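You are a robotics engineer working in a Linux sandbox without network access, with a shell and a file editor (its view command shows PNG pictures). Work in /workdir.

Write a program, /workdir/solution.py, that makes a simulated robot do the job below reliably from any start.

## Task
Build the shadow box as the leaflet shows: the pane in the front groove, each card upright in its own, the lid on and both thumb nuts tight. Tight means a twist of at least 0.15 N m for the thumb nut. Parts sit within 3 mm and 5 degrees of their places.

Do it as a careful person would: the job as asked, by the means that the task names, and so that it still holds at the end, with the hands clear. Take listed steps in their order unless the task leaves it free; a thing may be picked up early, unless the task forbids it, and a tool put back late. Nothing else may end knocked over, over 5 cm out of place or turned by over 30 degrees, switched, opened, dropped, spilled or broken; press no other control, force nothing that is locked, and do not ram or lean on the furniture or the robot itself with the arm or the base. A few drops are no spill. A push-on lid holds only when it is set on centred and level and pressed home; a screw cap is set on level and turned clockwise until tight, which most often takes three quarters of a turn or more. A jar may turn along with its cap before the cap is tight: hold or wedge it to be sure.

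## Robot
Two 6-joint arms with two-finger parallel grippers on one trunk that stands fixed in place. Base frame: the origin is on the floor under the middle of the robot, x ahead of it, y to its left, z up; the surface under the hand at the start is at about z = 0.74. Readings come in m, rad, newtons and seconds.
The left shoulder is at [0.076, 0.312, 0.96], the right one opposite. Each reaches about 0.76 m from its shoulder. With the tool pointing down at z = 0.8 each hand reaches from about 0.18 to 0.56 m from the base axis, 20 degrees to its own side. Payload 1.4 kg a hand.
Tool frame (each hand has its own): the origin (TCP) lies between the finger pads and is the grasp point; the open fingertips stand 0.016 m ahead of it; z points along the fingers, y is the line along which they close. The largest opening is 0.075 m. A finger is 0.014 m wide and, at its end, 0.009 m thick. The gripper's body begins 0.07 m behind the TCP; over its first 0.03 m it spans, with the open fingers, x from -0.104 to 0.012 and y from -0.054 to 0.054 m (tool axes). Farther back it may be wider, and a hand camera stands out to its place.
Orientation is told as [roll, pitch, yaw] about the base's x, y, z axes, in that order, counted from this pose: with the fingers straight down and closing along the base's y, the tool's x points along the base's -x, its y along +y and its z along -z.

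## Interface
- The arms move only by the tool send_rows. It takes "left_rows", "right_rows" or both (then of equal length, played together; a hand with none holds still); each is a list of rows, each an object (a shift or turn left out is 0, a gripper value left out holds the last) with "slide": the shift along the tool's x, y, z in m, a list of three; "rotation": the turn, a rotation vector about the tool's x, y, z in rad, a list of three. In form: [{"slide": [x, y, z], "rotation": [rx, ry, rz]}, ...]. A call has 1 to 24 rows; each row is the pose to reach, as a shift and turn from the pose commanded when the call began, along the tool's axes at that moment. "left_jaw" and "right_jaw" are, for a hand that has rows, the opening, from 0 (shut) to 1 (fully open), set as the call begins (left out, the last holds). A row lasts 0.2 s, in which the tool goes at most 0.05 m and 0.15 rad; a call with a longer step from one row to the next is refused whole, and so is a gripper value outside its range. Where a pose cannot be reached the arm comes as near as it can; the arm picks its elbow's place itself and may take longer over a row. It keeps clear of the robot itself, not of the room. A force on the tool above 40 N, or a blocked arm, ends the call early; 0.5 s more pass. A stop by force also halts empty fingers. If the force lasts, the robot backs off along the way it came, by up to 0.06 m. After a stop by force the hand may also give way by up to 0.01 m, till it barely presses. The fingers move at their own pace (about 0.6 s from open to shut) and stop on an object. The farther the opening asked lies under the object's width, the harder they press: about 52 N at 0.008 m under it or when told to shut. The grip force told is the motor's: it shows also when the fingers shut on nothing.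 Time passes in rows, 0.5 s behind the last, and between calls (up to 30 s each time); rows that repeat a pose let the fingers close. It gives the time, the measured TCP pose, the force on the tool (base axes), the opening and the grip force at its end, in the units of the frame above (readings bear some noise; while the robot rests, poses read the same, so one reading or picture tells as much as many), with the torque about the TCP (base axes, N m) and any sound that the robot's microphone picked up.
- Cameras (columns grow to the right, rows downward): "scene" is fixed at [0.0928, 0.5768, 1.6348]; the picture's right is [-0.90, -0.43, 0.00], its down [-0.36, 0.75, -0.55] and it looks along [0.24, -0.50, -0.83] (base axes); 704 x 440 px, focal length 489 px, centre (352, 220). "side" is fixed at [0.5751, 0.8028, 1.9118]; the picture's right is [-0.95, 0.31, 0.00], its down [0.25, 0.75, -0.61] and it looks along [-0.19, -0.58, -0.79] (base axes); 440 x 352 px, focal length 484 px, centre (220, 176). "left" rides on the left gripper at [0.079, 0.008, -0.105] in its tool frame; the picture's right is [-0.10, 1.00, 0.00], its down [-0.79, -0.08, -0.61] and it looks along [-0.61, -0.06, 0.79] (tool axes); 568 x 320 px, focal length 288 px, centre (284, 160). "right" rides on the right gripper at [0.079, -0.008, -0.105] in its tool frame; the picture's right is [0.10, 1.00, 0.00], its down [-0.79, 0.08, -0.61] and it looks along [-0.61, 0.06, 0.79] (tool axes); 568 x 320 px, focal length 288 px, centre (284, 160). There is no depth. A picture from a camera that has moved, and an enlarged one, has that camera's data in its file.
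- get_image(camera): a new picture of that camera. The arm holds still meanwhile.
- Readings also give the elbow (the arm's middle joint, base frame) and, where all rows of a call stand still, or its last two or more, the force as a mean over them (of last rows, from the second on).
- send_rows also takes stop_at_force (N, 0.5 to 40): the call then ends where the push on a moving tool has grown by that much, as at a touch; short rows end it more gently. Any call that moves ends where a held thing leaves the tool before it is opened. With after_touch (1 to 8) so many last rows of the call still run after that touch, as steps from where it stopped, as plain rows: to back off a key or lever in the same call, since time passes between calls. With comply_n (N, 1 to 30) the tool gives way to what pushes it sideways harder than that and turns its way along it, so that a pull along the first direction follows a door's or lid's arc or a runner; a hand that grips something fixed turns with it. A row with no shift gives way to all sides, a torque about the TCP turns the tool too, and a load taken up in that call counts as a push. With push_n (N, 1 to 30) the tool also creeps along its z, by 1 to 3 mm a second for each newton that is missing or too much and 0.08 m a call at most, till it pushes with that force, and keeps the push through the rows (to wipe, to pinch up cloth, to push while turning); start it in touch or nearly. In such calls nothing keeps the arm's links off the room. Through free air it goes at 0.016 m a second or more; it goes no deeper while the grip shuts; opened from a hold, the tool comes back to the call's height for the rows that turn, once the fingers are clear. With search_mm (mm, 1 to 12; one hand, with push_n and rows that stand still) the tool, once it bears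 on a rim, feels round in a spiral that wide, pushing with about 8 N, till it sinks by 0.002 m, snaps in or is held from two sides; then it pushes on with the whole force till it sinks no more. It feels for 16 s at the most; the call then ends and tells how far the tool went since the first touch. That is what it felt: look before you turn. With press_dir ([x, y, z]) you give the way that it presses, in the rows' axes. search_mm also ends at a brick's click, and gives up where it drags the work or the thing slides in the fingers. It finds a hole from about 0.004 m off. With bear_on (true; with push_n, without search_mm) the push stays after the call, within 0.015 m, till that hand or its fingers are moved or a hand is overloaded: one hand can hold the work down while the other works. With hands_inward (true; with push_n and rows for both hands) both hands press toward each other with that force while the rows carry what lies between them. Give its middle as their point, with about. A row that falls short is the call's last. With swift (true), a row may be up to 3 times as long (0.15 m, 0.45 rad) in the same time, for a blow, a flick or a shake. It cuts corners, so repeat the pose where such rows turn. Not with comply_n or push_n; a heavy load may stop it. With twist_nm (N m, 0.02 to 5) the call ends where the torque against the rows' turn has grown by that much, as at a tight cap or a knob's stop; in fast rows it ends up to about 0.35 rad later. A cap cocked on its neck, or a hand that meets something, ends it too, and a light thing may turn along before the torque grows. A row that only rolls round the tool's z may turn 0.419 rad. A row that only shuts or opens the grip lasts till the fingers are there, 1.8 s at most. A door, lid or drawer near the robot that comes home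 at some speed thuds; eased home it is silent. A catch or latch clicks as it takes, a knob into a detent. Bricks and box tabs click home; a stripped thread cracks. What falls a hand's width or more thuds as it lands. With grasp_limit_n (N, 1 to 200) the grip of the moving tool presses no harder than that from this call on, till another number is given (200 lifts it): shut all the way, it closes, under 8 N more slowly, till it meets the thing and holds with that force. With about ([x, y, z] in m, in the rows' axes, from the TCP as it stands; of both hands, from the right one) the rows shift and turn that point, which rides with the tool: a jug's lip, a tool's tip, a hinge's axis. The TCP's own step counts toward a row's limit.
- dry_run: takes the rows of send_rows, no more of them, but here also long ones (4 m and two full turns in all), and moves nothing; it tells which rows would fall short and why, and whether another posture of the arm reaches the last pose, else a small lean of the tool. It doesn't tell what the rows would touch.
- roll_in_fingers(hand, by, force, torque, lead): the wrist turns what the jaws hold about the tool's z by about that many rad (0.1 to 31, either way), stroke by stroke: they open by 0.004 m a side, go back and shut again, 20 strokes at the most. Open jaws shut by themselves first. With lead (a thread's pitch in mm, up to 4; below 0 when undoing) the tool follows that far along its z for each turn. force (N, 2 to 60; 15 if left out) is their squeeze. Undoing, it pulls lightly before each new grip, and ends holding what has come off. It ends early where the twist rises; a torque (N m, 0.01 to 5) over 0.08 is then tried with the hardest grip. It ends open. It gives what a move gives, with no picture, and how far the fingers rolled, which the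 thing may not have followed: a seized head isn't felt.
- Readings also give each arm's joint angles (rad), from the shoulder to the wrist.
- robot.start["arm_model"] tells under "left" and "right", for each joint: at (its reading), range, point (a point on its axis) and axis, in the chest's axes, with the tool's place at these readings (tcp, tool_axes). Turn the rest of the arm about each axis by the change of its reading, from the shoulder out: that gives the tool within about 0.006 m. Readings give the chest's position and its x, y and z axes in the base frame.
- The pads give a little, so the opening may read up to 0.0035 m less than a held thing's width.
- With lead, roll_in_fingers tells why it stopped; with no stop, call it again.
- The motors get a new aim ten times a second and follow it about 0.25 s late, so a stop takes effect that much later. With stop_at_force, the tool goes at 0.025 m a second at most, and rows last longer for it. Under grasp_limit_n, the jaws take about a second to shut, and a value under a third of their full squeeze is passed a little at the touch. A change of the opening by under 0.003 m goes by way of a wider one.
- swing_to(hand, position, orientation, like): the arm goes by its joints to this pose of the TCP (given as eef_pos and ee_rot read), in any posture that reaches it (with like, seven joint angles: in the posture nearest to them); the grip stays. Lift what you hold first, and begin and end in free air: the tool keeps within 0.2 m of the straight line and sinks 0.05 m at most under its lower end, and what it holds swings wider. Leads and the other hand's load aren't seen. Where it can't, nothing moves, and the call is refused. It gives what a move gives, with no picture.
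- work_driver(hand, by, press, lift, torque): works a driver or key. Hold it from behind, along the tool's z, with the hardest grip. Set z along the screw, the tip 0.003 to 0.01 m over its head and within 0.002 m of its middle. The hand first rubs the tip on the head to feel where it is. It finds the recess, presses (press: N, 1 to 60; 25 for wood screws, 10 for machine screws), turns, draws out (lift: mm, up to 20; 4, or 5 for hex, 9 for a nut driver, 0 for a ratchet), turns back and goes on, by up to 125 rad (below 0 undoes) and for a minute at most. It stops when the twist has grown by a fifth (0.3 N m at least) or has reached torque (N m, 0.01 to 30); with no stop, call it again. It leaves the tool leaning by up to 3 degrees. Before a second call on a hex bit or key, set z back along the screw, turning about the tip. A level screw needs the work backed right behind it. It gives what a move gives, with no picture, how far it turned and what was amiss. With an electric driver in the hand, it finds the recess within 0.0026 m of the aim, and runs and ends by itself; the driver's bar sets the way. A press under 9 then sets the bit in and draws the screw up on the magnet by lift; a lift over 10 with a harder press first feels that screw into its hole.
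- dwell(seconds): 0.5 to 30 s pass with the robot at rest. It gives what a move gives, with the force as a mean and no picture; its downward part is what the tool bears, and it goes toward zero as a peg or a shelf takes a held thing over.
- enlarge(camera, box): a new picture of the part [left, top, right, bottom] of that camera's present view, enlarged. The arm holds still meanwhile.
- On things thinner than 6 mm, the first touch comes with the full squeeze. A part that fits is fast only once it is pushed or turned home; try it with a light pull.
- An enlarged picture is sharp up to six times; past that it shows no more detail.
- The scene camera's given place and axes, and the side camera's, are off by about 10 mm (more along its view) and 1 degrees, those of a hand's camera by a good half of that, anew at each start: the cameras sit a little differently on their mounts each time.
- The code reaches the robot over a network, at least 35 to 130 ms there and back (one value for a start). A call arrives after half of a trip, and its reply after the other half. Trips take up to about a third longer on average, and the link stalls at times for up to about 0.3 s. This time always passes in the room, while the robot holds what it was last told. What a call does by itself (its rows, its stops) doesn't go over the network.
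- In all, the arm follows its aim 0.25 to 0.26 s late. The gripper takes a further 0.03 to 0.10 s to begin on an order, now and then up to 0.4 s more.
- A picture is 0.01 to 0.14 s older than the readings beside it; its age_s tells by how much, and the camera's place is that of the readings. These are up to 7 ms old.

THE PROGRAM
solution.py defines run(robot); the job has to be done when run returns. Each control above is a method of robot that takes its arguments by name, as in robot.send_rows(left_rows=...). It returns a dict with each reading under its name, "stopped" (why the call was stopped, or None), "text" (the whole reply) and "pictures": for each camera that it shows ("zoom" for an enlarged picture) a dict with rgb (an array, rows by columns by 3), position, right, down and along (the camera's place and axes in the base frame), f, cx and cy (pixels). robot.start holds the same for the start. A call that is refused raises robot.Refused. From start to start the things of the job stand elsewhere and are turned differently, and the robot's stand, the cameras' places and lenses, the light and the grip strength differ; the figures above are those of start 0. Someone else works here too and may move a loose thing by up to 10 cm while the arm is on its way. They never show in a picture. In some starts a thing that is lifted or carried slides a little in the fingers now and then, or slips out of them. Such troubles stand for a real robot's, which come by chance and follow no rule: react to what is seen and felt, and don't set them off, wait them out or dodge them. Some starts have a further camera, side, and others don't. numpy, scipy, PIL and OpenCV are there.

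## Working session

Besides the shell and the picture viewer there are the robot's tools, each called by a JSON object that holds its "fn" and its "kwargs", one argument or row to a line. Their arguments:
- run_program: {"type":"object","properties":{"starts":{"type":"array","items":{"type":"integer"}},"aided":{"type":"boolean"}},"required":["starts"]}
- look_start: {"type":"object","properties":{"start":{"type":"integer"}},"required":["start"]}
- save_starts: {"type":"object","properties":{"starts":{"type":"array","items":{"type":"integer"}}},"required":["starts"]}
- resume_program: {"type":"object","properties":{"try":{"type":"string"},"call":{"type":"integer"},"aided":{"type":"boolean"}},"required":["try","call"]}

Start 0 reads:
t: 0.0
left_eef_pos: [0.2443, 0.4799, 0.9994]
left_ee_rot: [0.009, 0.0, 0.007]
left_ft_force: [0.7, -0.1, -0.4]
left_wrist_torque: [-0.02, -0.03, -0.02]
left_grip_width: 0.075
left_finger_force: 0.0
left_joint angles: [-0.663, 0.068, 0.0, 1.679, 1.389, 1.578, -0.658]
left_elbow: [0.0897, 0.3259, 1.2251]
right_eef_pos: [0.2581, -0.0892, 1.0234]
right_ee_rot: [0.007, 0.0, 0.004]
right_ft_force: [0.2, -1.1, -0.1]
right_wrist_torque: [0.01, -0.01, -0.01]
right_grip_width: 0.0749
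right_finger_force: 0.0
right_joint angles: [0.714, 0.197, 0.0, 1.435, 1.504, 1.566, 0.71]
right_elbow: [0.1158, -0.2511, 1.2194]
chest position: [-0.0001, -0.0001, 0.9598]
chest axes: [[1.0, 0.0, 0.0], [0.0, 1.0, 0.0], [0.0, 0.0, 1.0]]
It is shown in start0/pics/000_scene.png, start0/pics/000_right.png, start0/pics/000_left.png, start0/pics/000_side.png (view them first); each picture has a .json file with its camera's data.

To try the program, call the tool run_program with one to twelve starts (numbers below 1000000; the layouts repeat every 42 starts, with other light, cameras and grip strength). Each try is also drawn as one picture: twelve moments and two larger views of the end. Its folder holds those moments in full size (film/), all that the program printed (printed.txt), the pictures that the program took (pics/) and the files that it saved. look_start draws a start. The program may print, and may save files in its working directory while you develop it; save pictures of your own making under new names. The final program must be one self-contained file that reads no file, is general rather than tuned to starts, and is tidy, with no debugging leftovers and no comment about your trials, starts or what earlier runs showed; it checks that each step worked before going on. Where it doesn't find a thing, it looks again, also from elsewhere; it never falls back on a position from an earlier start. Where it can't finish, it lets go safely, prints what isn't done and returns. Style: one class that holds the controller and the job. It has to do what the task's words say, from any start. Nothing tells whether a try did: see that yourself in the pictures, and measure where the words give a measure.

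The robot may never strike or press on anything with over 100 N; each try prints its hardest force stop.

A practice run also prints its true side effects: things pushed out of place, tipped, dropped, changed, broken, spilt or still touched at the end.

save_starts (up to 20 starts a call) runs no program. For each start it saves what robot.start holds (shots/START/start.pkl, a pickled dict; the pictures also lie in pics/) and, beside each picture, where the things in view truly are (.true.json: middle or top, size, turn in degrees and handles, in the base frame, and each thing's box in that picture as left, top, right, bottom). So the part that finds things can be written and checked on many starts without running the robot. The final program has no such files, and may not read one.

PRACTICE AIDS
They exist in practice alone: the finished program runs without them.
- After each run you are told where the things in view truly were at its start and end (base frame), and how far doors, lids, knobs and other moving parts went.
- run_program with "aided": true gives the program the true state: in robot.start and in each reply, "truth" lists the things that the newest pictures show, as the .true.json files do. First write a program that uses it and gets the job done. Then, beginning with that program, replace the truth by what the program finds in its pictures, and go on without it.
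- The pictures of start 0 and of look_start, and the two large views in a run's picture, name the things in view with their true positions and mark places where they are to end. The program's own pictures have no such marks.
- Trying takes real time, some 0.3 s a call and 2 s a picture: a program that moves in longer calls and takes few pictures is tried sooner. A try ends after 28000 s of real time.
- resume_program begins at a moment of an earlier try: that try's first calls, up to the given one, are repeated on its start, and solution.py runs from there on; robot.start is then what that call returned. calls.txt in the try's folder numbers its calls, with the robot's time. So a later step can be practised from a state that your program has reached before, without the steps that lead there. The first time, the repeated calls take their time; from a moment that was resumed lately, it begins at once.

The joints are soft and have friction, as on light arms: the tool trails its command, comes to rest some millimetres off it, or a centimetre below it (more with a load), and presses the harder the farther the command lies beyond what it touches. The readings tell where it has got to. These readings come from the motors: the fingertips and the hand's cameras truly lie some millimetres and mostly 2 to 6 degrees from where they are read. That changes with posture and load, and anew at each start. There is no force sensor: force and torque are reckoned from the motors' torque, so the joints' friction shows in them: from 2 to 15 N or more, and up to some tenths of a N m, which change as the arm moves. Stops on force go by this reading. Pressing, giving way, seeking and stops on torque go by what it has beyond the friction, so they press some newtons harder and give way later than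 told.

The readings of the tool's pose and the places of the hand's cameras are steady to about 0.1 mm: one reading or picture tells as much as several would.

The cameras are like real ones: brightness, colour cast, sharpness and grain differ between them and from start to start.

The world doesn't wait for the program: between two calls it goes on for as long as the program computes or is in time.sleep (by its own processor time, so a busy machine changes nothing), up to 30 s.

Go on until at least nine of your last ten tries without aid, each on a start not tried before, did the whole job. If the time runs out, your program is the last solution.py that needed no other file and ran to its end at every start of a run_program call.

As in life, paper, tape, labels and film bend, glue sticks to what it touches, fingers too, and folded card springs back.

```bash
cd /workdir; ls -laR . | head -60; cat start0/pics/*.json; nproc; python3 -V
```

```text
.:
total 16
drwxr-xr-x  4 agent agent 4096 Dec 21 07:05 .
drwxr-xr-x 22 root  root  4096 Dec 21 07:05 ..
drwxr-xr-x  2 agent agent 4096 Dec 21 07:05 pics
drwxr-xr-x  3 agent agent 4096 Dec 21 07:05 start0

./pics:
total 8
drwxr-xr-x 2 agent agent 4096 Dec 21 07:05 .
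drwxr-xr-x 4 agent agent 4096 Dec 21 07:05 ..

./start0:
total 12
drwxr-xr-x 3 agent agent 4096 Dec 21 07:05 .
drwxr-xr-x 4 agent agent 4096 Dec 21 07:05 ..
drwxr-xr-x 2 agent agent 4096 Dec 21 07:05 pics

./start0/pics:
total 1140
drwxr-xr-x 2 agent agent   4096 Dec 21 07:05 .
drwxr-xr-x 3 agent agent   4096 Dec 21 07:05 ..
-rw-r--r-- 1 agent agent    197 Jan  1  1970 000_left.json
-rw-r--r-- 1 agent agent 233010 Jan  1  1970 000_left.png
-rw-r--r-- 1 agent agent    198 Jan  1  1970 000_right.json
-rw-r--r-- 1 agent agent 237322 Jan  1  1970 000_right.png
-rw-r--r-- 1 agent agent    199 Jan  1  1970 000_scene.json
-rw-r--r-- 1 agent agent 416949 Jan  1  1970 000_scene.png
-rw-r--r-- 1 agent agent    197 Jan  1  1970 000_side.json
-rw-r--r-- 1 agent agent 250104 Jan  1  1970 000_side.png
{"position": [0.1652, 0.4857, 1.104], "right": [0.0883, 0.9961, 0.0084], "down": [0.7876, -0.075, 0.6116], "along": [0.6099, -0.0474, -0.7911], "f": 287.9, "cx": 284.0, "cy": 160.0, "age_s": 0.035}{"position": [0.1791, -0.0985, 1.1278], "right": [-0.1028, 0.9947, 0.0063], "down": [0.786, 0.0773, 0.6133], "along": [0.6095, 0.0681, -0.7898], "f": 287.9, "cx": 284.0, "cy": 160.0, "age_s": 0.038}{"position": [0.0928, 0.5768, 1.6348], "right": [-0.9008, -0.4342, 0.0], "down": [-0.3623, 0.7517, -0.5512], "along": [0.2393, -0.4965, -0.8344], "f": 488.6, "cx": 352.0, "cy": 220.0, "age_s": 0.088}{"position": [0.5751, 0.8028, 1.9118], "right": [-0.9494, 0.3139, 0.0], "down": [0.2484, 0.7512, -0.6116], "along": [-0.192, -0.5806, -0.7912], "f": 483.6, "cx": 220.0, "cy": 176.0, "age_s": 0.079}2
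Python 3.13.15
```

View /workdir/start0/pics/000_scene.png

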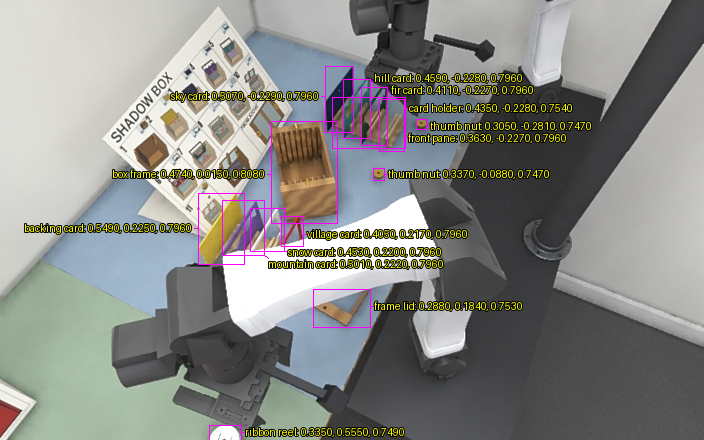

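View /workdir/start0/pics/000_right.png

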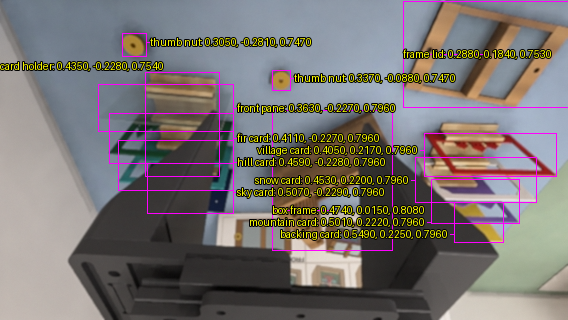

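View /workdir/start0/pics/000_left.png

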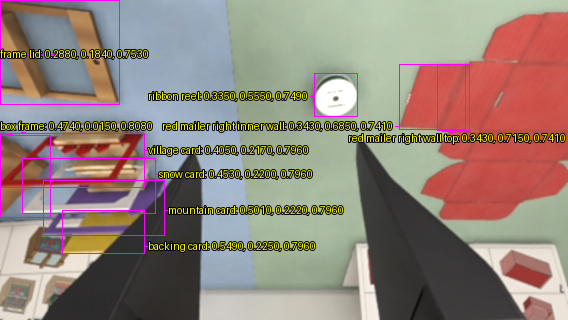

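View /workdir/start0/pics/000_side.png

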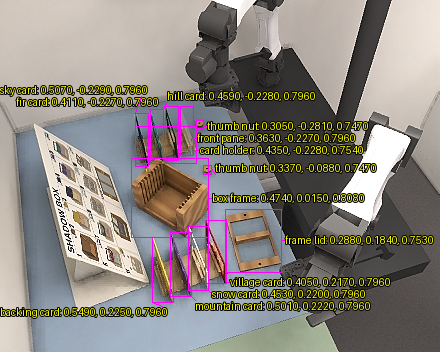

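{"fn": "save_starts", "kwargs": {
  "starts": [0,1,2,3,4,5,6,7,8,9,10,11,12,13,14,15,16,17,18,19]
}}

```text
shots/0: start.pkl, pics/000_scene.true.json, pics/000_right.true.json, pics/000_left.true.json, pics/000_side.true.json
shots/1: start.pkl, pics/000_scene.true.json, pics/000_right.true.json, pics/000_left.true.json, pics/000_side.true.json
shots/2: start.pkl, pics/000_scene.true.json, pics/000_right.true.json, pics/000_left.true.json, pics/000_side.true.json
shots/3: start.pkl, pics/000_scene.true.json, pics/000_right.true.json, pics/000_left.true.json, pics/000_side.true.json
shots/4: start.pkl, pics/000_scene.true.json, pics/000_right.true.json, pics/000_left.true.json, pics/000_side.true.json
shots/5: start.pkl, pics/000_scene.true.json, pics/000_right.true.json, pics/000_left.true.json, pics/000_side.true.json
shots/6: start.pkl, pics/000_scene.true.json, pics/000_right.true.json, pics/000_left.true.json, pics/000_side.true.json
shots/7: start.pkl, pics/000_scene.true.json, pics/000_right.true.json, pics/000_left.true.json, pics/000_side.true.json
shots/8: start.pkl, pics/000_scene.true.json, pics/000_right.true.json, pics/000_left.true.json, pics/000_side.true.json
shots/9: start.pkl, pics/000_scene.true.json, pics/000_right.true.json, pics/000_left.true.json, pics/000_side.true.json
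shots/10: start.pkl, pics/000_scene.true.json, pics/000_right.true.json, pics/000_left.true.json, pics/000_side.true.json
shots/11: start.pkl, pics/000_scene.true.json, pics/000_right.true.json, pics/000_left.true.json, pics/000_side.true.json
shots/12: start.pkl, pics/000_scene.true.json, pics/000_right.true.json, pics/000_left.true.json, pics/000_side.true.json
shots/13: start.pkl, pics/000_scene.true.json, pics/000_right.true.json, pics/000_left.true.json, pics/000_side.true.json
shots/14: start.pkl, pics/000_scene.true.json, pics/000_right.true.json, pics/000_left.true.json, pics/000_side.true.json
shots/15: start.pkl, pics/000_scene.true.json, pics/000_right.true.json, pics/000_left.true.json, pics/000_side.true.json
shots/16: start.pkl, pics/000_scene.true.json, pics/000_right.true.json, pics/000_left.true.json, pics/000_side.true.json
shots/17: start.pkl, pics/000_scene.true.json, pics/000_right.true.json, pics/000_left.true.json, pics/000_side.true.json
shots/18: start.pkl, pics/000_scene.true.json, pics/000_right.true.json, pics/000_left.true.json, pics/000_side.true.json
shots/19: start.pkl, pics/000_scene.true.json, pics/000_right.true.json, pics/000_left.true.json, pics/000_side.true.json
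```

```bash
cd /workdir; ls -R shots/0 shots/1; cat shots/0/pics/*scene.true.json; python3 -c "
import pickle
d=pickle.load(open('shots/0/start.pkl','rb'))
for k,v in d.items():
    if k!='pictures': print(k,v)
    else: print({c:list(p.keys()) for c,p in v.items()})
"; pip list 2>/dev/null
```

```text
shots/0:
pics
start.pkl

shots/0/pics:
000_left.json
000_left.png
000_left.true.json
000_right.json
000_right.png
000_right.true.json
000_scene.json
000_scene.png
000_scene.true.json
000_side.json
000_side.png
000_side.true.json

shots/1:
pics
start.pkl

shots/1/pics:
000_left.json
000_left.png
000_left.true.json
000_right.json
000_right.png
000_right.true.json
000_scene.json
000_scene.png
000_scene.true.json
000_side.json
000_side.png
000_side.true.json
{"time_s": 0.0, "things": [{"name": "box frame", "centre": [0.474, 0.015, 0.808], "size": [0.178, 0.112, 0.136], "yaw": 128.0, "tilt": 0, "foot_top_z": [0.74, 0.876], "box": [271, 121, 337, 223]}, {"name": "front pane", "centre": [0.363, -0.227, 0.796], "size": [0.14, 0.003, 0.1], "yaw": -91.0, "tilt": 0, "foot_top_z": [0.746, 0.846], "box": [379, 99, 404, 151]}, {"name": "snow card", "centre": [0.453, 0.22, 0.796], "size": [0.14, 0.003, 0.1], "yaw": -87.0, "tilt": 0, "foot_top_z": [0.746, 0.846], "box": [250, 208, 284, 251]}, {"name": "fir card", "centre": [0.411, -0.227, 0.796], "size": [0.14, 0.003, 0.1], "yaw": -91.0, "tilt": 0, "foot_top_z": [0.746, 0.846], "box": [361, 87, 387, 145]}, {"name": "village card", "centre": [0.405, 0.217, 0.796], "size": [0.14, 0.003, 0.1], "yaw": -87.0, "tilt": 0, "foot_top_z": [0.746, 0.846], "box": [281, 216, 303, 246]}, {"name": "hill card", "centre": [0.459, -0.228, 0.796], "size": [0.14, 0.003, 0.1], "yaw": -91.0, "tilt": 0, "foot_top_z": [0.746, 0.846], "box": [343, 79, 370, 138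]}, {"name": "mountain card", "centre": [0.501, 0.222, 0.796], "size": [0.14, 0.003, 0.1], "yaw": -87.0, "tilt": 0, "foot_top_z": [0.746, 0.846], "box": [222, 200, 264, 255]}, {"name": "sky card", "centre": [0.507, -0.229, 0.796], "size": [0.14, 0.003, 0.1], "yaw": -91.0, "tilt": 0, "foot_top_z": [0.746, 0.846], "box": [325, 66, 353, 132]}, {"name": "backing card", "centre": [0.549, 0.225, 0.796], "size": [0.14, 0.003, 0.1], "yaw": -87.0, "tilt": 0, "foot_top_z": [0.746, 0.846], "box": [198, 193, 244, 264]}, {"name": "frame lid", "centre": [0.288, 0.184, 0.753], "size": [0.178, 0.112, 0.026], "yaw": -95.0, "tilt": 0, "foot_top_z": [0.74, 0.766], "box": [313, 289, 370, 327]}, {"name": "thumb nut", "centre": [0.337, -0.088, 0.747], "size": [0.026, 0.026, 0.014], "yaw": 95.0, "tilt": 0, "foot_top_z": [0.74, 0.754], "box": [373, 168, 384, 180]}, {"name": "thumb nut", "centre": [0.305, -0.281, 0.747], "size": [0.026, 0.026, 0.014], "yaw": -4.0, "tilt": 0, "foot_top_z": [0.74, 0.754], "box": [416, 119, 426, 129]}, {"name": "ribbon reel", "centre": [0.335, 0.555, 0.749], "size": [0.052, 0.052, 0.018], "yaw": -80.0, "tilt": 0, "foot_top_z": [0.74, 0.758], "box": [209, 425, 241, 440]}, {"name": "red mailer right inner wall", "centre": [0.343, 0.685, 0.741], "handles": [[0.343, 0.664, 0.741]], "moves": "turns", "axis": [-1.0, 0.0, 0.0], "pivot": [0.343, 0.712, 0.741], "now": -0.0, "shut_open": [90.0, 0.0]}, {"name": "card holder", "centre": [0.435, -0.228, 0.754], "size": [0.09, 0.18, 0.028], "yaw": -91.0, "tilt": 0, "foot_top_z": [0.74, 0.768], "box": [332, 97, 405, 148]}, {"name": "red mailer right wall top", "centre": [0.343, 0.715, 0.741], "moves": "turns", "axis": [-1.0, 0.0, 0.0], "pivot": [0.343, 0.717, 0.741], "now": -0.0, "shut_open": [90.0, 0.0]}]}stopped None
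text t: 0.0
left_eef_pos: [0.2443, 0.4799, 0.9994]
left_ee_rot: [0.009, 0.0, 0.007]
left_ft_force: [0.7, -0.1, -0.4]
left_wrist_torque: [-0.02, -0.03, -0.02]
left_grip_width: 0.075
left_finger_force: 0.0
left_joint angles: [-0.663, 0.068, 0.0, 1.679, 1.389, 1.578, -0.658]
left_elbow: [0.0897, 0.3259, 1.2251]
right_eef_pos: [0.2581, -0.0892, 1.0234]
right_ee_rot: [0.007, 0.0, 0.004]
right_ft_force: [0.2, -1.1, -0.1]
right_wrist_torque: [0.01, -0.01, -0.01]
right_grip_width: 0.0749
right_finger_force: 0.0
right_joint angles: [0.714, 0.197, 0.0, 1.435, 1.504, 1.566, 0.71]
right_elbow: [0.1158, -0.2511, 1.2194]
chest position: [-0.0001, -0.0001, 0.9598]
chest axes: [[1.0, 0.0, 0.0], [0.0, 1.0, 0.0], [0.0, 0.0, 1.0]]
t 0.0
left_eef_pos [0.2443, 0.4799, 0.9994]
left_ee_rot [0.009, 0.0, 0.007]
left_ft_force [0.7, -0.1, -0.4]
left_wrist_torque [-0.02, -0.03, -0.02]
left_grip_width 0.075
left_finger_force 0.0
left_joint angles [-0.663, 0.068, 0.0, 1.679, 1.389, 1.578, -0.658]
left_elbow [0.0897, 0.3259, 1.2251]
right_eef_pos [0.2581, -0.0892, 1.0234]
right_ee_rot [0.007, 0.0, 0.004]
right_ft_force [0.2, -1.1, -0.1]
right_wrist_torque [0.01, -0.01, -0.01]
right_grip_width 0.0749
right_finger_force 0.0
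right_joint angles [0.714, 0.197, 0.0, 1.435, 1.504, 1.566, 0.71]
right_elbow [0.1158, -0.2511, 1.2194]
chest position [-0.0001, -0.0001, 0.9598]
chest axes [[1.0, 0.0, 0.0], [0.0, 1.0, 0.0], [0.0, 0.0, 1.0]]
{'scene': ['position', 'right', 'down', 'along', 'f', 'cx', 'cy', 'age_s', 'rgb'], 'right': ['position', 'right', 'down', 'along', 'f', 'cx', 'cy', 'age_s', 'rgb'], 'left': ['position', 'right', 'down', 'along', 'f', 'cx', 'cy', 'age_s', 'rgb'], 'side': ['position', 'right', 'down', 'along', 'f', 'cx', 'cy', 'age_s', 'rgb']}
arm_model {'left': {'at': [-0.66375, 0.06859, 0.0, 1.67831, 1.38963, 1.57848, -0.65729], 'range': [[-2.58309, 3.01942], [-1.53589, 2.05949], [0.0, 0.0], [0.03491, 3.05433], [-1.53589, 1.53589], [0.03491, 3.10669], [-2.05949, 2.05949]], 'point': [[0.06, 0.3, -0.0409], [0.0758, 0.3123, 0.0], [0.0758, 0.3123, 0.0], [0.09, 0.3234, 0.2634], [0.2883, 0.4785, 0.2795], [0.3197, 0.5031, 0.2057], [0.2886, 0.4791, 0.1702]], 'axis': [[0.0, 0.0, -1.0], [-0.6161, 0.7877, 0.0], [0.0, 0.0, 0.0], [-0.6161, 0.7877, 0.0], [-0.6161, 0.7877, 0.0], [0.7877, 0.6161, 0.005], [0.0008, -0.0092, 1.0]], 'slides': [False, False, False, False, False, False, False], 'tcp': [0.2445, 0.48, 0.0393], 'tool_axes': [[-1.0, -0.0065, 0.0007], [-0.0065, 0.9999, 0.0092], [-0.0008, 0.0092, -1.0]]}, 'right': {'at': [0.71419, 0.19722, 0.0, 1.43466, 1.505, 1.56591, 0.71122], 'range': [[-2.58309, 3.01942], [-1.53589, 2.05949], [0.0, 0.0], [0.03491, 3.05433], [-1.53589, 1.53589], [0.03491, 3.10669], [-2.05949, 2.05949]], 'point': [[0.06, -0.3, -0.0409], [0.0751, -0.2869, 0.0], [0.0751, -0.2869, 0.0], [0.1142, -0.253, 0.2589], [0.3017, -0.0904, 0.3038], [0.3319, -0.0643, 0.23], [0.302, -0.09, 0.1945]], 'axis': [[0.0, 0.0, 1.0], [-0.655, 0.7556, 0.0], [0.0, 0.0, 0.0], [-0.655, 0.7556, 0.0], [-0.655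, 0.7556, 0.0], [-0.7556, -0.655, -0.0048], [0.0004, 0.0069, -1.0]], 'slides': [False, False, False, False, False, False, False], 'tcp': [0.2581, -0.0892, 0.0635], 'tool_axes': [[-1.0, -0.003, -0.0004], [-0.003, 1.0, 0.0069], [0.0004, 0.0069, -1.0]]}}
```

```bash
cd /workdir; cat > solution.py <<'E'
def run(robot):
    import inspect
    print([m for m in dir(robot) if not m.startswith('_')])
    r=robot.enlarge(camera='scene', box=[95,0,300,235])
    r=robot.enlarge(camera='scene', box=[260,110,360,230])
    r=robot.enlarge(camera='scene', box=[310,50,440,190])
    r=robot.enlarge(camera='scene', box=[190,180,320,280])
    print(r['text'])
    print({k:v for k,v in r['pictures']['zoom'].items() if k!='rgb'}, r['pictures']['zoom']['rgb'].shape)
    r=robot.enlarge(camera='side', box=[20,110,150,320])
    r=robot.enlarge(camera='side', box=[125,150,215,240])
    r=robot.enlarge(camera='side', box=[215,200,295,280])
    r=robot.get_image(camera='scene')
    print(r['text'], r.keys())
E
python3 -c "
import cv2,scipy,numpy,PIL;print(cv2.__version__,scipy.__version__,numpy.__version__)
try:
    import matplotlib; print('mpl')
except Exception as e: print(e)
"; free -g
```

```text
4.12.0 1.16.1 2.3.5
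No module named 'matplotlib'
               total        used        free      shared  buff/cache   available
Mem:               3           0           3           0           0           3
Swap:              0           0           0
```

{"fn": "run_program", "kwargs": {
  "starts": [0],
  "aided": true
}}

```text
start 0: the program ran to its end; ended at 1 s after 8 calls; force stops 0; side effects: none; picture: runs/002_start0/film.png
truly, at the start (base frame, m): box frame middle [0.474, 0.015, 0.808], turned 128.0 degrees; front pane middle [0.363, -0.227, 0.796], turned -91.0 degrees; snow card middle [0.453, 0.22, 0.796], turned -87.0 degrees; fir card middle [0.411, -0.227, 0.796], turned -91.0 degrees; village card middle [0.405, 0.217, 0.796], turned -87.0 degrees; hill card middle [0.459, -0.228, 0.796], turned -91.0 degrees; mountain card middle [0.501, 0.222, 0.796], turned -87.0 degrees; sky card middle [0.507, -0.229, 0.796], turned -91.0 degrees; backing card middle [0.549, 0.225, 0.796], turned -87.0 degrees; frame lid middle [0.288, 0.184, 0.753], turned -95.0 degrees; thumb nut middle [0.337, -0.088, 0.747], turned 95.0 degrees; thumb nut middle [0.305, -0.281, 0.747], turned -4.0 degrees; ribbon reel middle [0.335, 0.555, 0.749], turned -80.0 degrees; red mailer right inner wall middle [0.343, 0.685, 0.741], turned to -0.0 degrees (shut 90.0, open 0.0); card holder middle [0.435, -0.228, 0.754], turned -91.0 degrees; red mailer right wall top middle [0.343, 0.715, 0.741], turned to -0.0 degrees (shut 90.0, open 0.0)
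truly, at the end (base frame, m): box frame middle [0.474, 0.015, 0.808], turned 128.0 degrees; front pane middle [0.363, -0.227, 0.796], turned -91.0 degrees; snow card middle [0.453, 0.22, 0.796], turned -87.0 degrees; fir card middle [0.411, -0.227, 0.796], turned -91.0 degrees; village card middle [0.405, 0.217, 0.796], turned -87.0 degrees; hill card middle [0.459, -0.228, 0.796], turned -91.0 degrees; mountain card middle [0.501, 0.222, 0.796], turned -87.0 degrees; sky card middle [0.507, -0.229, 0.796], turned -91.0 degrees; backing card middle [0.549, 0.225, 0.796], turned -87.0 degrees; frame lid middle [0.288, 0.184, 0.753], turned -95.0 degrees; thumb nut middle [0.337, -0.088, 0.747], turned 95.0 degrees; thumb nut middle [0.305, -0.281, 0.747], turned -4.0 degrees; ribbon reel middle [0.335, 0.555, 0.749], turned -80.0 degrees; red mailer right inner wall middle [0.343, 0.685, 0.741], turned to -0.0 degrees (shut 90.0, open 0.0); card holder middle [0.435, -0.228, 0.754], turned -91.0 degrees; red mailer right wall top middle [0.343, 0.715, 0.741], turned to -0.0 degrees (shut 90.0, open 0.0)
truly, parts that move: red mailer right inner wall turns from 90 (shut) to 0 (open) degrees: -0 at the start, -0 to -0 on the way, -0 at the end; red mailer right wall top turns from 90 (shut) to 0 (open) degrees: -0 at the start, -0 to -0 on the way, -0 at the end
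['Refused', 'start']
4.40 times; it has an f, cx and cy of its own
{'position': array([0.0928, 0.5768, 1.6348]), 'right': array([-0.9008, -0.4342,  0.    ]), 'down': array([-0.3623,  0.7517, -0.5512]), 'along': array([ 0.2393, -0.4965, -0.8344]), 'f': 2149.7, 'cx': 778.8, 'cy': 176.0, 'age_s': 0.033} (440, 704, 3)
taken dict_keys(['stopped', 'text', 'taken', 'truth', 'pictures'])
```

```bash
cd /workdir; ls -R runs/002_start0; cat runs/002_start0/calls.txt
```

```text
runs/002_start0:
calls.txt
film
film.png
pics
printed.txt
solution.py

runs/002_start0/film:
00_0s.png
01_0s.png
02_0s.png
03_1s.png
04_1s.png
05_1s.png
06_1s.png
07_1s.png
08_1s.png
09_1s.png
10_1s.png
11_1s.png

runs/002_start0/pics:
000_left.json
000_left.png
000_right.json
000_right.png
000_scene.json
000_scene.png
000_side.json
000_side.png
001_zoom.json
001_zoom.png
002_zoom.json
002_zoom.png
003_zoom.json
003_zoom.png
004_zoom.json
004_zoom.png
005_zoom.json
005_zoom.png
006_zoom.json
006_zoom.png
007_zoom.json
007_zoom.png
008_scene.json
008_scene.png
1 0.1 s enlarge
2 0.3 s enlarge
3 0.5 s enlarge
4 0.6 s enlarge
5 0.8 s enlarge
6 0.9 s enlarge
7 1.1 s enlarge
8 1.2 s get_image
```

View /workdir/runs/002_start0/pics/001_zoom.png

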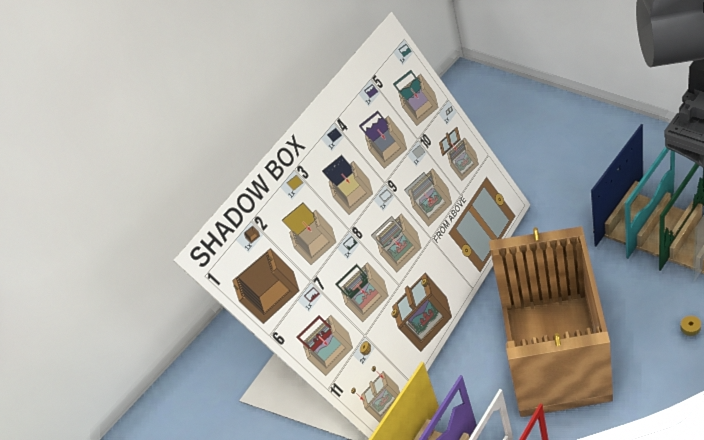

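View /workdir/runs/002_start0/pics/002_zoom.png

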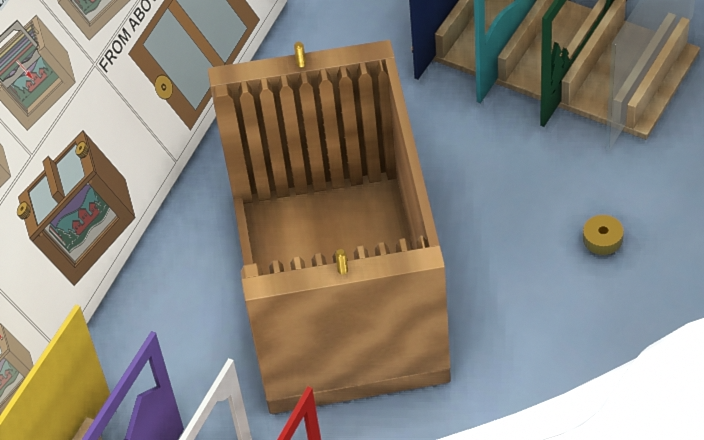

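View /workdir/runs/002_start0/pics/003_zoom.png

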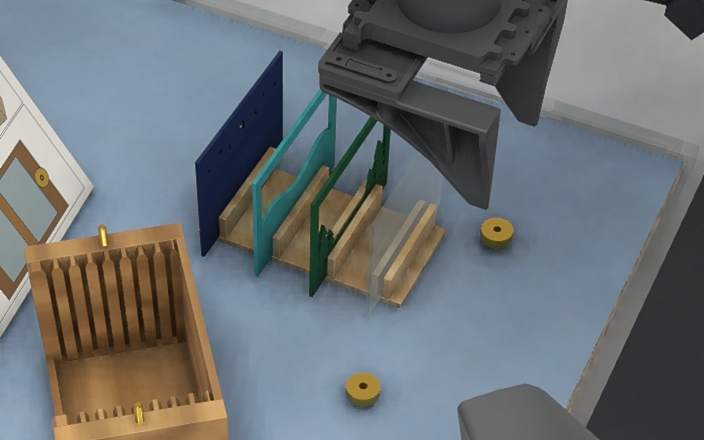

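View /workdir/runs/002_start0/pics/004_zoom.png

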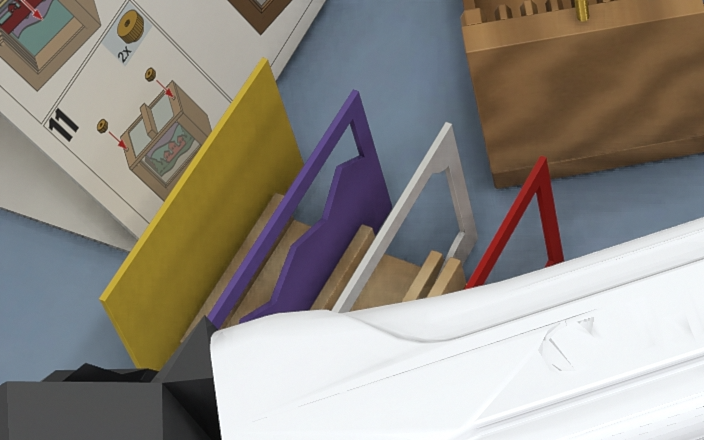

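View /workdir/runs/002_start0/pics/006_zoom.png

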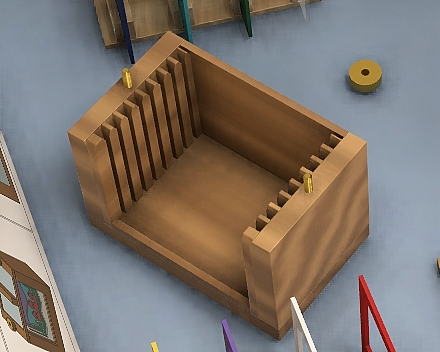

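View /workdir/runs/002_start0/film.png

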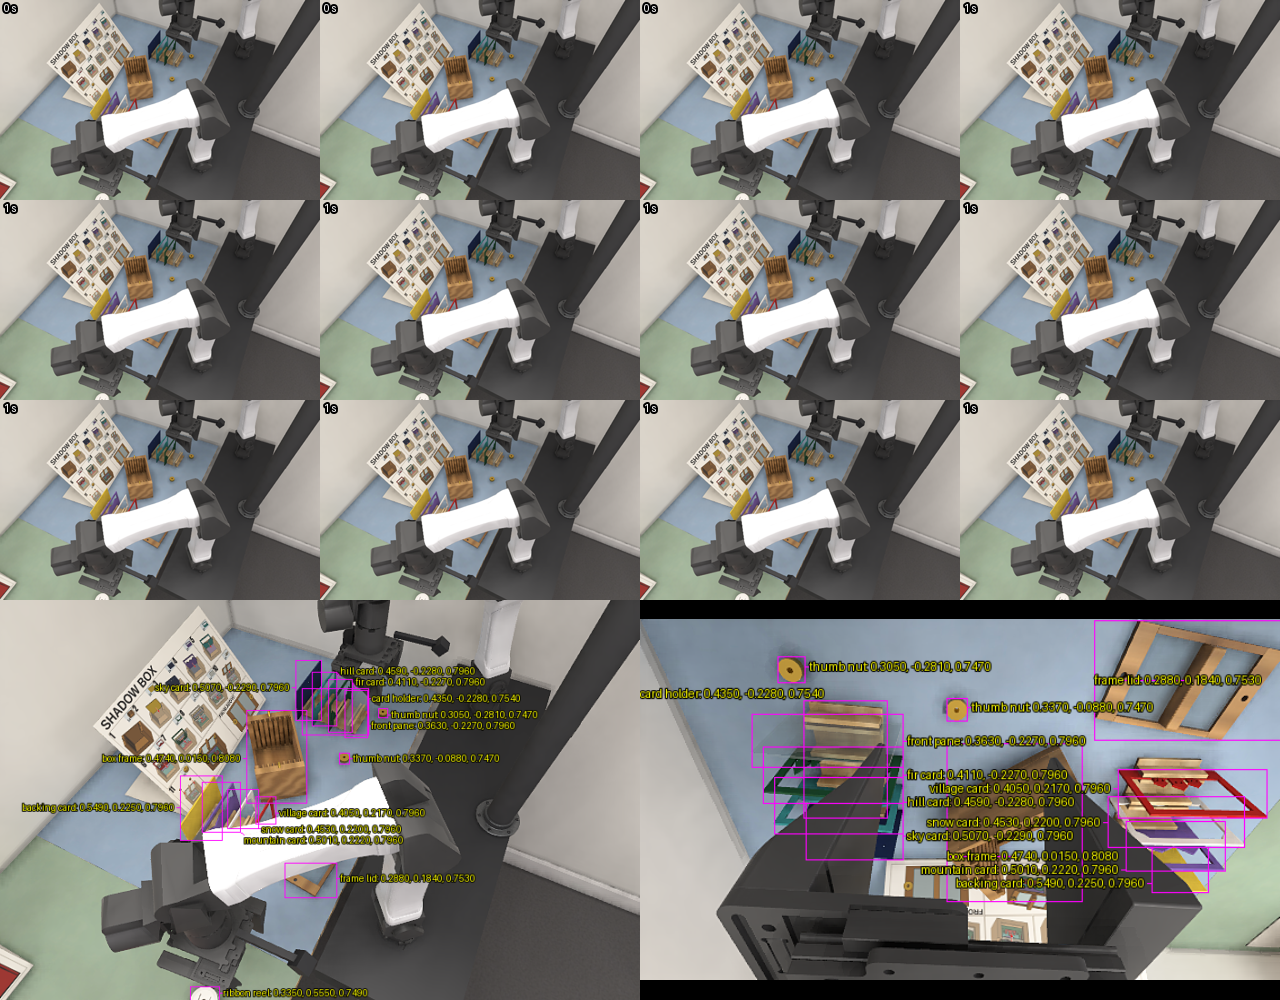

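```bash
cd /workdir; mkdir -p tmp; cat > tmp/sum.py <<'E'
import json,glob,sys,pickle
import numpy as np
from PIL import Image, ImageDraw
ims=[]
for s in range(20):
    th={}
    for f in glob.glob(f'shots/{s}/pics/*.true.json'):
        for t in json.load(open(f))['things']:
            th[(t['name'],tuple(t['centre']))]=t
    d=pickle.load(open(f'shots/{s}/start.pkl','rb'))
    print('== start',s, list(d['pictures']), d['left_eef_pos'], d['right_eef_pos'], d['chest position'], d['pictures']['scene']['position'], d['pictures']['scene']['f'],d['pictures']['left']['f'])
    for k,t in sorted(th.items()):
        if 'size' in t: print('   ',t['name'],t['centre'],t['size'],t['yaw'])
E
python3 tmp/sum.py | head -150; python3 - <<'E'
from PIL import Image
for k in range(2):
    W=Image.new('RGB',(704*3,440*3))
    for i in range(9):
        W.paste(Image.open(f'/workdir/shots/{1+k*9+i}/pics/000_scene.png'),(704*(i%3),440*(i//3)))
    W.save(f'/workdir/tmp/m{k}.png')
E
```

```text
== start 0 ['scene', 'right', 'left', 'side'] [0.2443, 0.4799, 0.9994] [0.2581, -0.0892, 1.0234] [-0.0001, -0.0001, 0.9598] [0.0928 0.5768 1.6348] 488.6 287.9
    backing card [0.549, 0.225, 0.796] [0.14, 0.003, 0.1] -87.0
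    box frame [0.474, 0.015, 0.808] [0.178, 0.112, 0.136] 128.0
    card holder [0.435, -0.228, 0.754] [0.09, 0.18, 0.028] -91.0
    fir card [0.411, -0.227, 0.796] [0.14, 0.003, 0.1] -91.0
    frame lid [0.288, 0.184, 0.753] [0.178, 0.112, 0.026] -95.0
    front pane [0.363, -0.227, 0.796] [0.14, 0.003, 0.1] -91.0
    hill card [0.459, -0.228, 0.796] [0.14, 0.003, 0.1] -91.0
    mountain card [0.501, 0.222, 0.796] [0.14, 0.003, 0.1] -87.0
    ribbon reel [0.335, 0.555, 0.749] [0.052, 0.052, 0.018] -80.0
    sky card [0.507, -0.229, 0.796] [0.14, 0.003, 0.1] -91.0
    snow card [0.453, 0.22, 0.796] [0.14, 0.003, 0.1] -87.0
    thumb nut [0.305, -0.281, 0.747] [0.026, 0.026, 0.014] -4.0
    thumb nut [0.337, -0.088, 0.747] [0.026, 0.026, 0.014] 95.0
    village card [0.405, 0.217, 0.796] [0.14, 0.003, 0.1] -87.0
== start 1 ['scene', 'right', 'left', 'side'] [0.3127, 0.1208, 0.9995] [0.2999, -0.1486, 0.9994] [-0.0001, -0.0001, 0.96] [0.6875 0.5227 1.5006] 580.0 287.9
    backing card [0.536, 0.18, 0.796] [0.14, 0.003, 0.1] -87.0
    box frame [0.434, -0.051, 0.808] [0.178, 0.112, 0.136] 159.0
    card holder [0.39, -0.277, 0.754] [0.09, 0.18, 0.028] -94.0
    card holder [0.464, 0.177, 0.754] [0.09, 0.18, 0.028] -87.0
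    fir card [0.366, -0.276, 0.796] [0.14, 0.003, 0.1] -94.0
    frame lid [0.236, 0.252, 0.753] [0.178, 0.112, 0.026] -97.0
    front pane [0.318, -0.272, 0.796] [0.14, 0.003, 0.1] -94.0
    hill card [0.414, -0.279, 0.796] [0.14, 0.003, 0.1] -94.0
    mountain card [0.488, 0.178, 0.796] [0.14, 0.003, 0.1] -87.0
    shadow box leaflet [0.699, -0.012, 0.873] [0.42, 0.193, 0.265] -95.0
    sky card [0.462, -0.282, 0.796] [0.14, 0.003, 0.1] -94.0
    snow card [0.44, 0.175, 0.796] [0.14, 0.003, 0.1] -87.0
    thumb nut [0.248, -0.152, 0.747] [0.026, 0.026, 0.014] -2.0
    thumb nut [0.252, -0.235, 0.747] [0.026, 0.026, 0.014] 62.0
    village card [0.392, 0.173, 0.796] [0.14, 0.003, 0.1] -87.0
== start 2 ['scene', 'right', 'left', 'side'] [0.292, 0.411, 0.9981] [0.2638, -0.2043, 1.0346] [0.0001, -0.0001, 0.96] [0.5906 1.0018 1.6376] 604.4 287.9
    backing card [0.599, 0.075, 0.796] [0.14, 0.003, 0.1] -79.0
    box frame [0.364, -0.155, 0.808] [0.178, 0.112, 0.136] 22.0
    fir card [0.505, -0.328, 0.796] [0.14, 0.003, 0.1] -81.0
    frame lid [0.34, 0.058, 0.753] [0.178, 0.112, 0.026] -100.0
    front pane [0.457, -0.336, 0.796] [0.14, 0.003, 0.1] -81.0
    hill card [0.552, -0.321, 0.796] [0.14, 0.003, 0.1] -81.0
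    mountain card [0.552, 0.067, 0.796] [0.14, 0.003, 0.1] -79.0
    ribbon reel [0.385, 0.405, 0.749] [0.052, 0.052, 0.018] -80.0
    sky card [0.6, -0.314, 0.796] [0.14, 0.003, 0.1] -81.0
    snow card [0.504, 0.058, 0.796] [0.14, 0.003, 0.1] -79.0
    thumb nut [0.336, -0.347, 0.747] [0.026, 0.026, 0.014] 162.0
    thumb nut [0.358, -0.438, 0.747] [0.026, 0.026, 0.014] 98.0
    village card [0.457, 0.049, 0.796] [0.14, 0.003, 0.1] -79.0
== start 3 ['scene', 'right', 'left', 'side'] [0.2869, 0.423, 0.9975] [0.3117, -0.2423, 0.9994] [0.0, 0.0001, 0.9601] [0.1509 0.4665 1.6745] 604.4 287.9
    backing card [0.584, 0.093, 0.796] [0.14, 0.003, 0.1] -86.0
    box frame [0.556, -0.142, 0.808] [0.178, 0.112, 0.136] -8.0
    card holder [0.481, -0.364, 0.754] [0.09, 0.18, 0.028] -106.0
    fir card [0.458, -0.357, 0.796] [0.14, 0.003, 0.1] -106.0
    frame lid [0.339, 0.089, 0.753] [0.178, 0.112, 0.026] -91.0
    front pane [0.412, -0.344, 0.796] [0.14, 0.003, 0.1] -106.0
    hill card [0.504, -0.371, 0.796] [0.14, 0.003, 0.1] -106.0
    mountain card [0.536, 0.09, 0.796] [0.14, 0.003, 0.1] -86.0
    ribbon reel [0.385, 0.455, 0.749] [0.052, 0.052, 0.018] -80.0
    sky card [0.55, -0.384, 0.796] [0.14, 0.003, 0.1] -106.0
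    snow card [0.488, 0.087, 0.796] [0.14, 0.003, 0.1] -86.0
    thumb nut [0.35, -0.292, 0.747] [0.026, 0.026, 0.014] 100.0
    thumb nut [0.372, -0.177, 0.747] [0.026, 0.026, 0.014] 91.0
    village card [0.44, 0.083, 0.796] [0.14, 0.003, 0.1] -86.0
== start 4 ['scene', 'right', 'left', 'side'] [0.2534, 0.4704, 0.9996] [0.2463, -0.1205, 1.0317] [0.0, 0.0002, 0.96] [0.709  0.6965 1.4782] 604.4 287.9
    backing card [0.643, 0.191, 0.796] [0.14, 0.003, 0.1] -97.0
    box frame [0.442, -0.026, 0.808] [0.178, 0.112, 0.136] 91.0
    fir card [0.517, -0.275, 0.796] [0.14, 0.003, 0.1] -78.0
    frame lid [0.359, 0.229, 0.753] [0.178, 0.112, 0.026] -97.0
    front pane [0.47, -0.285, 0.796] [0.14, 0.003, 0.1] -78.0
    hill card [0.564, -0.265, 0.796] [0.14, 0.003, 0.1] -78.0
    mountain card [0.595, 0.197, 0.796] [0.14, 0.003, 0.1] -97.0
    ribbon reel [0.385, 0.555, 0.749] [0.052, 0.052, 0.018] -80.0
    sky card [0.611, -0.256, 0.796] [0.14, 0.003, 0.1] -78.0
    snow card [0.548, 0.203, 0.796] [0.14, 0.003, 0.1] -97.0
    thumb nut [0.283, -0.085, 0.747] [0.026, 0.026, 0.014] 65.0
    thumb nut [0.291, -0.163, 0.747] [0.026, 0.026, 0.014] 71.0
    village card [0.5, 0.209, 0.796] [0.14, 0.003, 0.1] -97.0
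== start 5 ['scene', 'right', 'left', 'side'] [0.2785, 0.4347, 0.9988] [0.3231, -0.2276, 0.9996] [-0.0, 0.0001, 0.9599] [-0.1768  0.6103  1.9123] 604.4 287.9
    backing card [0.641, 0.083, 0.796] [0.14, 0.003, 0.1] -96.0
    box frame [0.413, -0.094, 0.808] [0.178, 0.112, 0.136] -140.0
    fir card [0.528, -0.338, 0.796] [0.14, 0.003, 0.1] -67.0
    frame lid [0.382, 0.156, 0.753] [0.178, 0.112, 0.026] 93.0
    front pane [0.484, -0.356, 0.796] [0.14, 0.003, 0.1] -67.0
    hill card [0.572, -0.319, 0.796] [0.14, 0.003, 0.1] -67.0
    mountain card [0.593, 0.088, 0.796] [0.14, 0.003, 0.1] -96.0
    ribbon reel [0.385, 0.455, 0.749] [0.052, 0.052, 0.018] -80.0
    sky card [0.617, -0.3, 0.796] [0.14, 0.003, 0.1] -67.0
    snow card [0.546, 0.093, 0.796] [0.14, 0.003, 0.1] -96.0
    thumb nut [0.307, -0.389, 0.747] [0.026, 0.026, 0.014] 126.0
    thumb nut [0.347, -0.298, 0.747] [0.026, 0.026, 0.014] 48.0
    village card [0.498, 0.097, 0.796] [0.14, 0.003, 0.1] -96.0
== start 6 ['scene', 'right', 'left', 'side'] [0.2587, 0.4668, 0.9993] [0.2574, -0.0918, 0.9998] [0.0, -0.0002, 0.9599] [0.655  1.002  1.7467] 604.4 287.9
    backing card [0.6, 0.219, 0.796] [0.14, 0.003, 0.1] -55.0
    box frame [0.373, -0.029, 0.808] [0.178, 0.112, 0.136] -172.0
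    fir card [0.449, -0.243, 0.796] [0.14, 0.003, 0.1] -82.0
    frame lid [0.318, 0.153, 0.753] [0.178, 0.112, 0.026] -93.0
    front pane [0.402, -0.25, 0.796] [0.14, 0.003, 0.1] -82.0
    hill card [0.497, -0.237, 0.796] [0.14, 0.003, 0.1] -82.0
    mountain card [0.561, 0.191, 0.796] [0.14, 0.003, 0.1] -55.0
    ribbon reel [0.335, 0.505, 0.749] [0.052, 0.052, 0.018] -80.0
    sky card [0.544, -0.23, 0.796] [0.14, 0.003, 0.1] -82.0
    snow card [0.521, 0.164, 0.796] [0.14, 0.003, 0.1] -55.0
    thumb nut [0.284, -0.171, 0.747] [0.026, 0.026, 0.014] 110.0
    thumb nut [0.338, -0.199, 0.747] [0.026, 0.026, 0.014] 77.0
    village card [0.482, 0.136, 0.796] [0.14, 0.003, 0.1] -55.0
== start 7 ['scene', 'right', 'left', 'side'] [0.2676, 0.4533, 0.997] [0.2933, -0.1625, 0.9996] [0.0003, 0.0001, 0.9601] [0.2104 0.5316 1.6765] 444.9 287.9
    backing card [0.582, 0.249, 0.796] [0.14, 0.003, 0.1] -64.0
    box frame [0.414, -0.076, 0.808] [0.178, 0.112, 0.136] 107.0
    card holder [0.505, -0.315, 0.754] [0.09, 0.18, 0.028] -96.0
    fir card [0.482, -0.313, 0.796] [0.14, 0.003, 0.1] -96.0
    frame lid [0.337, 0.138, 0.753] [0.178, 0.112, 0.026] -90.0
    front pane [0.434, -0.308, 0.796] [0.14, 0.003, 0.1] -96.0
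    hill card [0.529, -0.318, 0.796] [0.14, 0.003, 0.1] -96.0
    mountain card [0.539, 0.228, 0.796] [0.14, 0.003, 0.1] -64.0
    ribbon reel [0.385, 0.505, 0.749] [0.052, 0.052, 0.018] -80.0
    sky card [0.577, -0.323, 0.796] [0.14, 0.003, 0.1] -96.0
    snow card [0.496, 0.207, 0.796] [0.14, 0.003, 0.1] -64.0
    thumb nut [0.3, -0.231, 0.747] [0.026, 0.026, 0.014] 54.0
    thumb nut [0.367, -0.268, 0.747] [0.026, 0.026, 0.014] 70.0
    village card [0.452, 0.187, 0.796] [0.14, 0.003, 0.1] -64.0
== start 8 ['scene', 'right', 'left', 'side'] [0.2943, 0.4115, 0.9985] [0.3166, -0.2359, 0.9994] [-0.0001, -0.0, 0.9599] [0.4469 0.6088 1.59  ] 604.4 287.9
    backing card [0.535, 0.103, 0.796] [0.14, 0.003, 0.1] -77.0
    box frame [0.464, -0.136, 0.808] [0.178, 0.112, 0.136] 59.0
    fir card [0.44, -0.429, 0.796] [0.14, 0.003, 0.1] -79.0
    frame lid [0.275, 0.093, 0.753] [0.178, 0.112, 0.026] -86.0
    front pane [0.393, -0.437, 0.796] [0.14, 0.003, 0.1] -79.0
    hill card [0.488, -0.42, 0.796] [0.14, 0.003, 0.1] -79.0
    mountain card [0.489, 0.092, 0.796] [0.14, 0.003, 0.1] -77.0
    ribbon reel [0.335, 0.405, 0.749] [0.052, 0.052, 0.018] -80.0
    sky card [0.535, -0.411, 0.796] [0.14, 0.003, 0.1] -79.0
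    snow card [0.442, 0.081, 0.796] [0.14, 0.003, 0.1] -77.0
    thumb nut [0.238, -0.314, 0.747] [0.026, 0.026, 0.014] 65.0
    thumb nut [0.409, -0.297, 0.747] [0.026, 0.026, 0.014] -137.0
    village card [0.395, 0.07, 0.796] [0.14, 0.003, 0.1] -77.0
== start 9 ['scene', 'right', 'left', 'side'] [0.2788, 0.4354, 0.9982] [0.3036, -0.1387, 0.9996] [-0.0, 0.0002, 0.9601] [0.1712 0.5126 1.6752] 604.4 287.9
    backing card [0.586, 0.132, 0.796] [0.14, 0.003, 0.1] -62.0
    box frame [0.363, -0.102, 0.808] [0.178, 0.112, 0.136] 6.0
    card holder [0.502, -0.321, 0.754] [0.09, 0.18, 0.028] -113.0
    fir card [0.48, -0.312, 0.796] [0.14, 0.003, 0.1] -113.0
    frame lid [0.339, 0.139, 0.753] [0.178, 0.112, 0.026] 91.0
    front pane [0.436, -0.293, 0.796] [0.14, 0.003, 0.1] -113.0
    hill card [0.525, -0.33, 0.796] [0.14, 0.003, 0.1] -113.0
    mountain card [0.544, 0.109, 0.796] [0.14, 0.003, 0.1] -62.0
    ribbon reel [0.385, 0.505, 0.749] [0.052, 0.052, 0.018] -80.0
    sky card [0.569, -0.349, 0.796] [0.14, 0.003, 0.1] -113.0
    snow card [0.502, 0.087, 0.796] [0.14, 0.003, 0.1] -62.0
    thumb nut [0.289, -0.243, 0.747] [0.026, 0.026, 0.014] -73.0
    thumb nut [0.344, -0.25, 0.747] [0.026, 0.026, 0.014] 107.0
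    village card [0.459, 0.064, 0.796] [0.14, 0.003, 0.1] -62.0
== start 10 ['scene', 'right', 'left', 'side'] [0.2853, 0.426, 0.9992] [0.3237, -0.2259, 0.9996] [-0.0, 0.0001, 0.96] [0.2118 0.5498 1.6534] 604.4 287.9
    backing card [0.603, 0.121, 0.796] [0.14, 0.003, 0.1] -73.0
    box frame [0.434, -0.131, 0.808] [0.178, 0.112, 0.136] -179.0
    card holder [0.501, -0.368, 0.754] [0.09, 0.18, 0.028] -84.0
```

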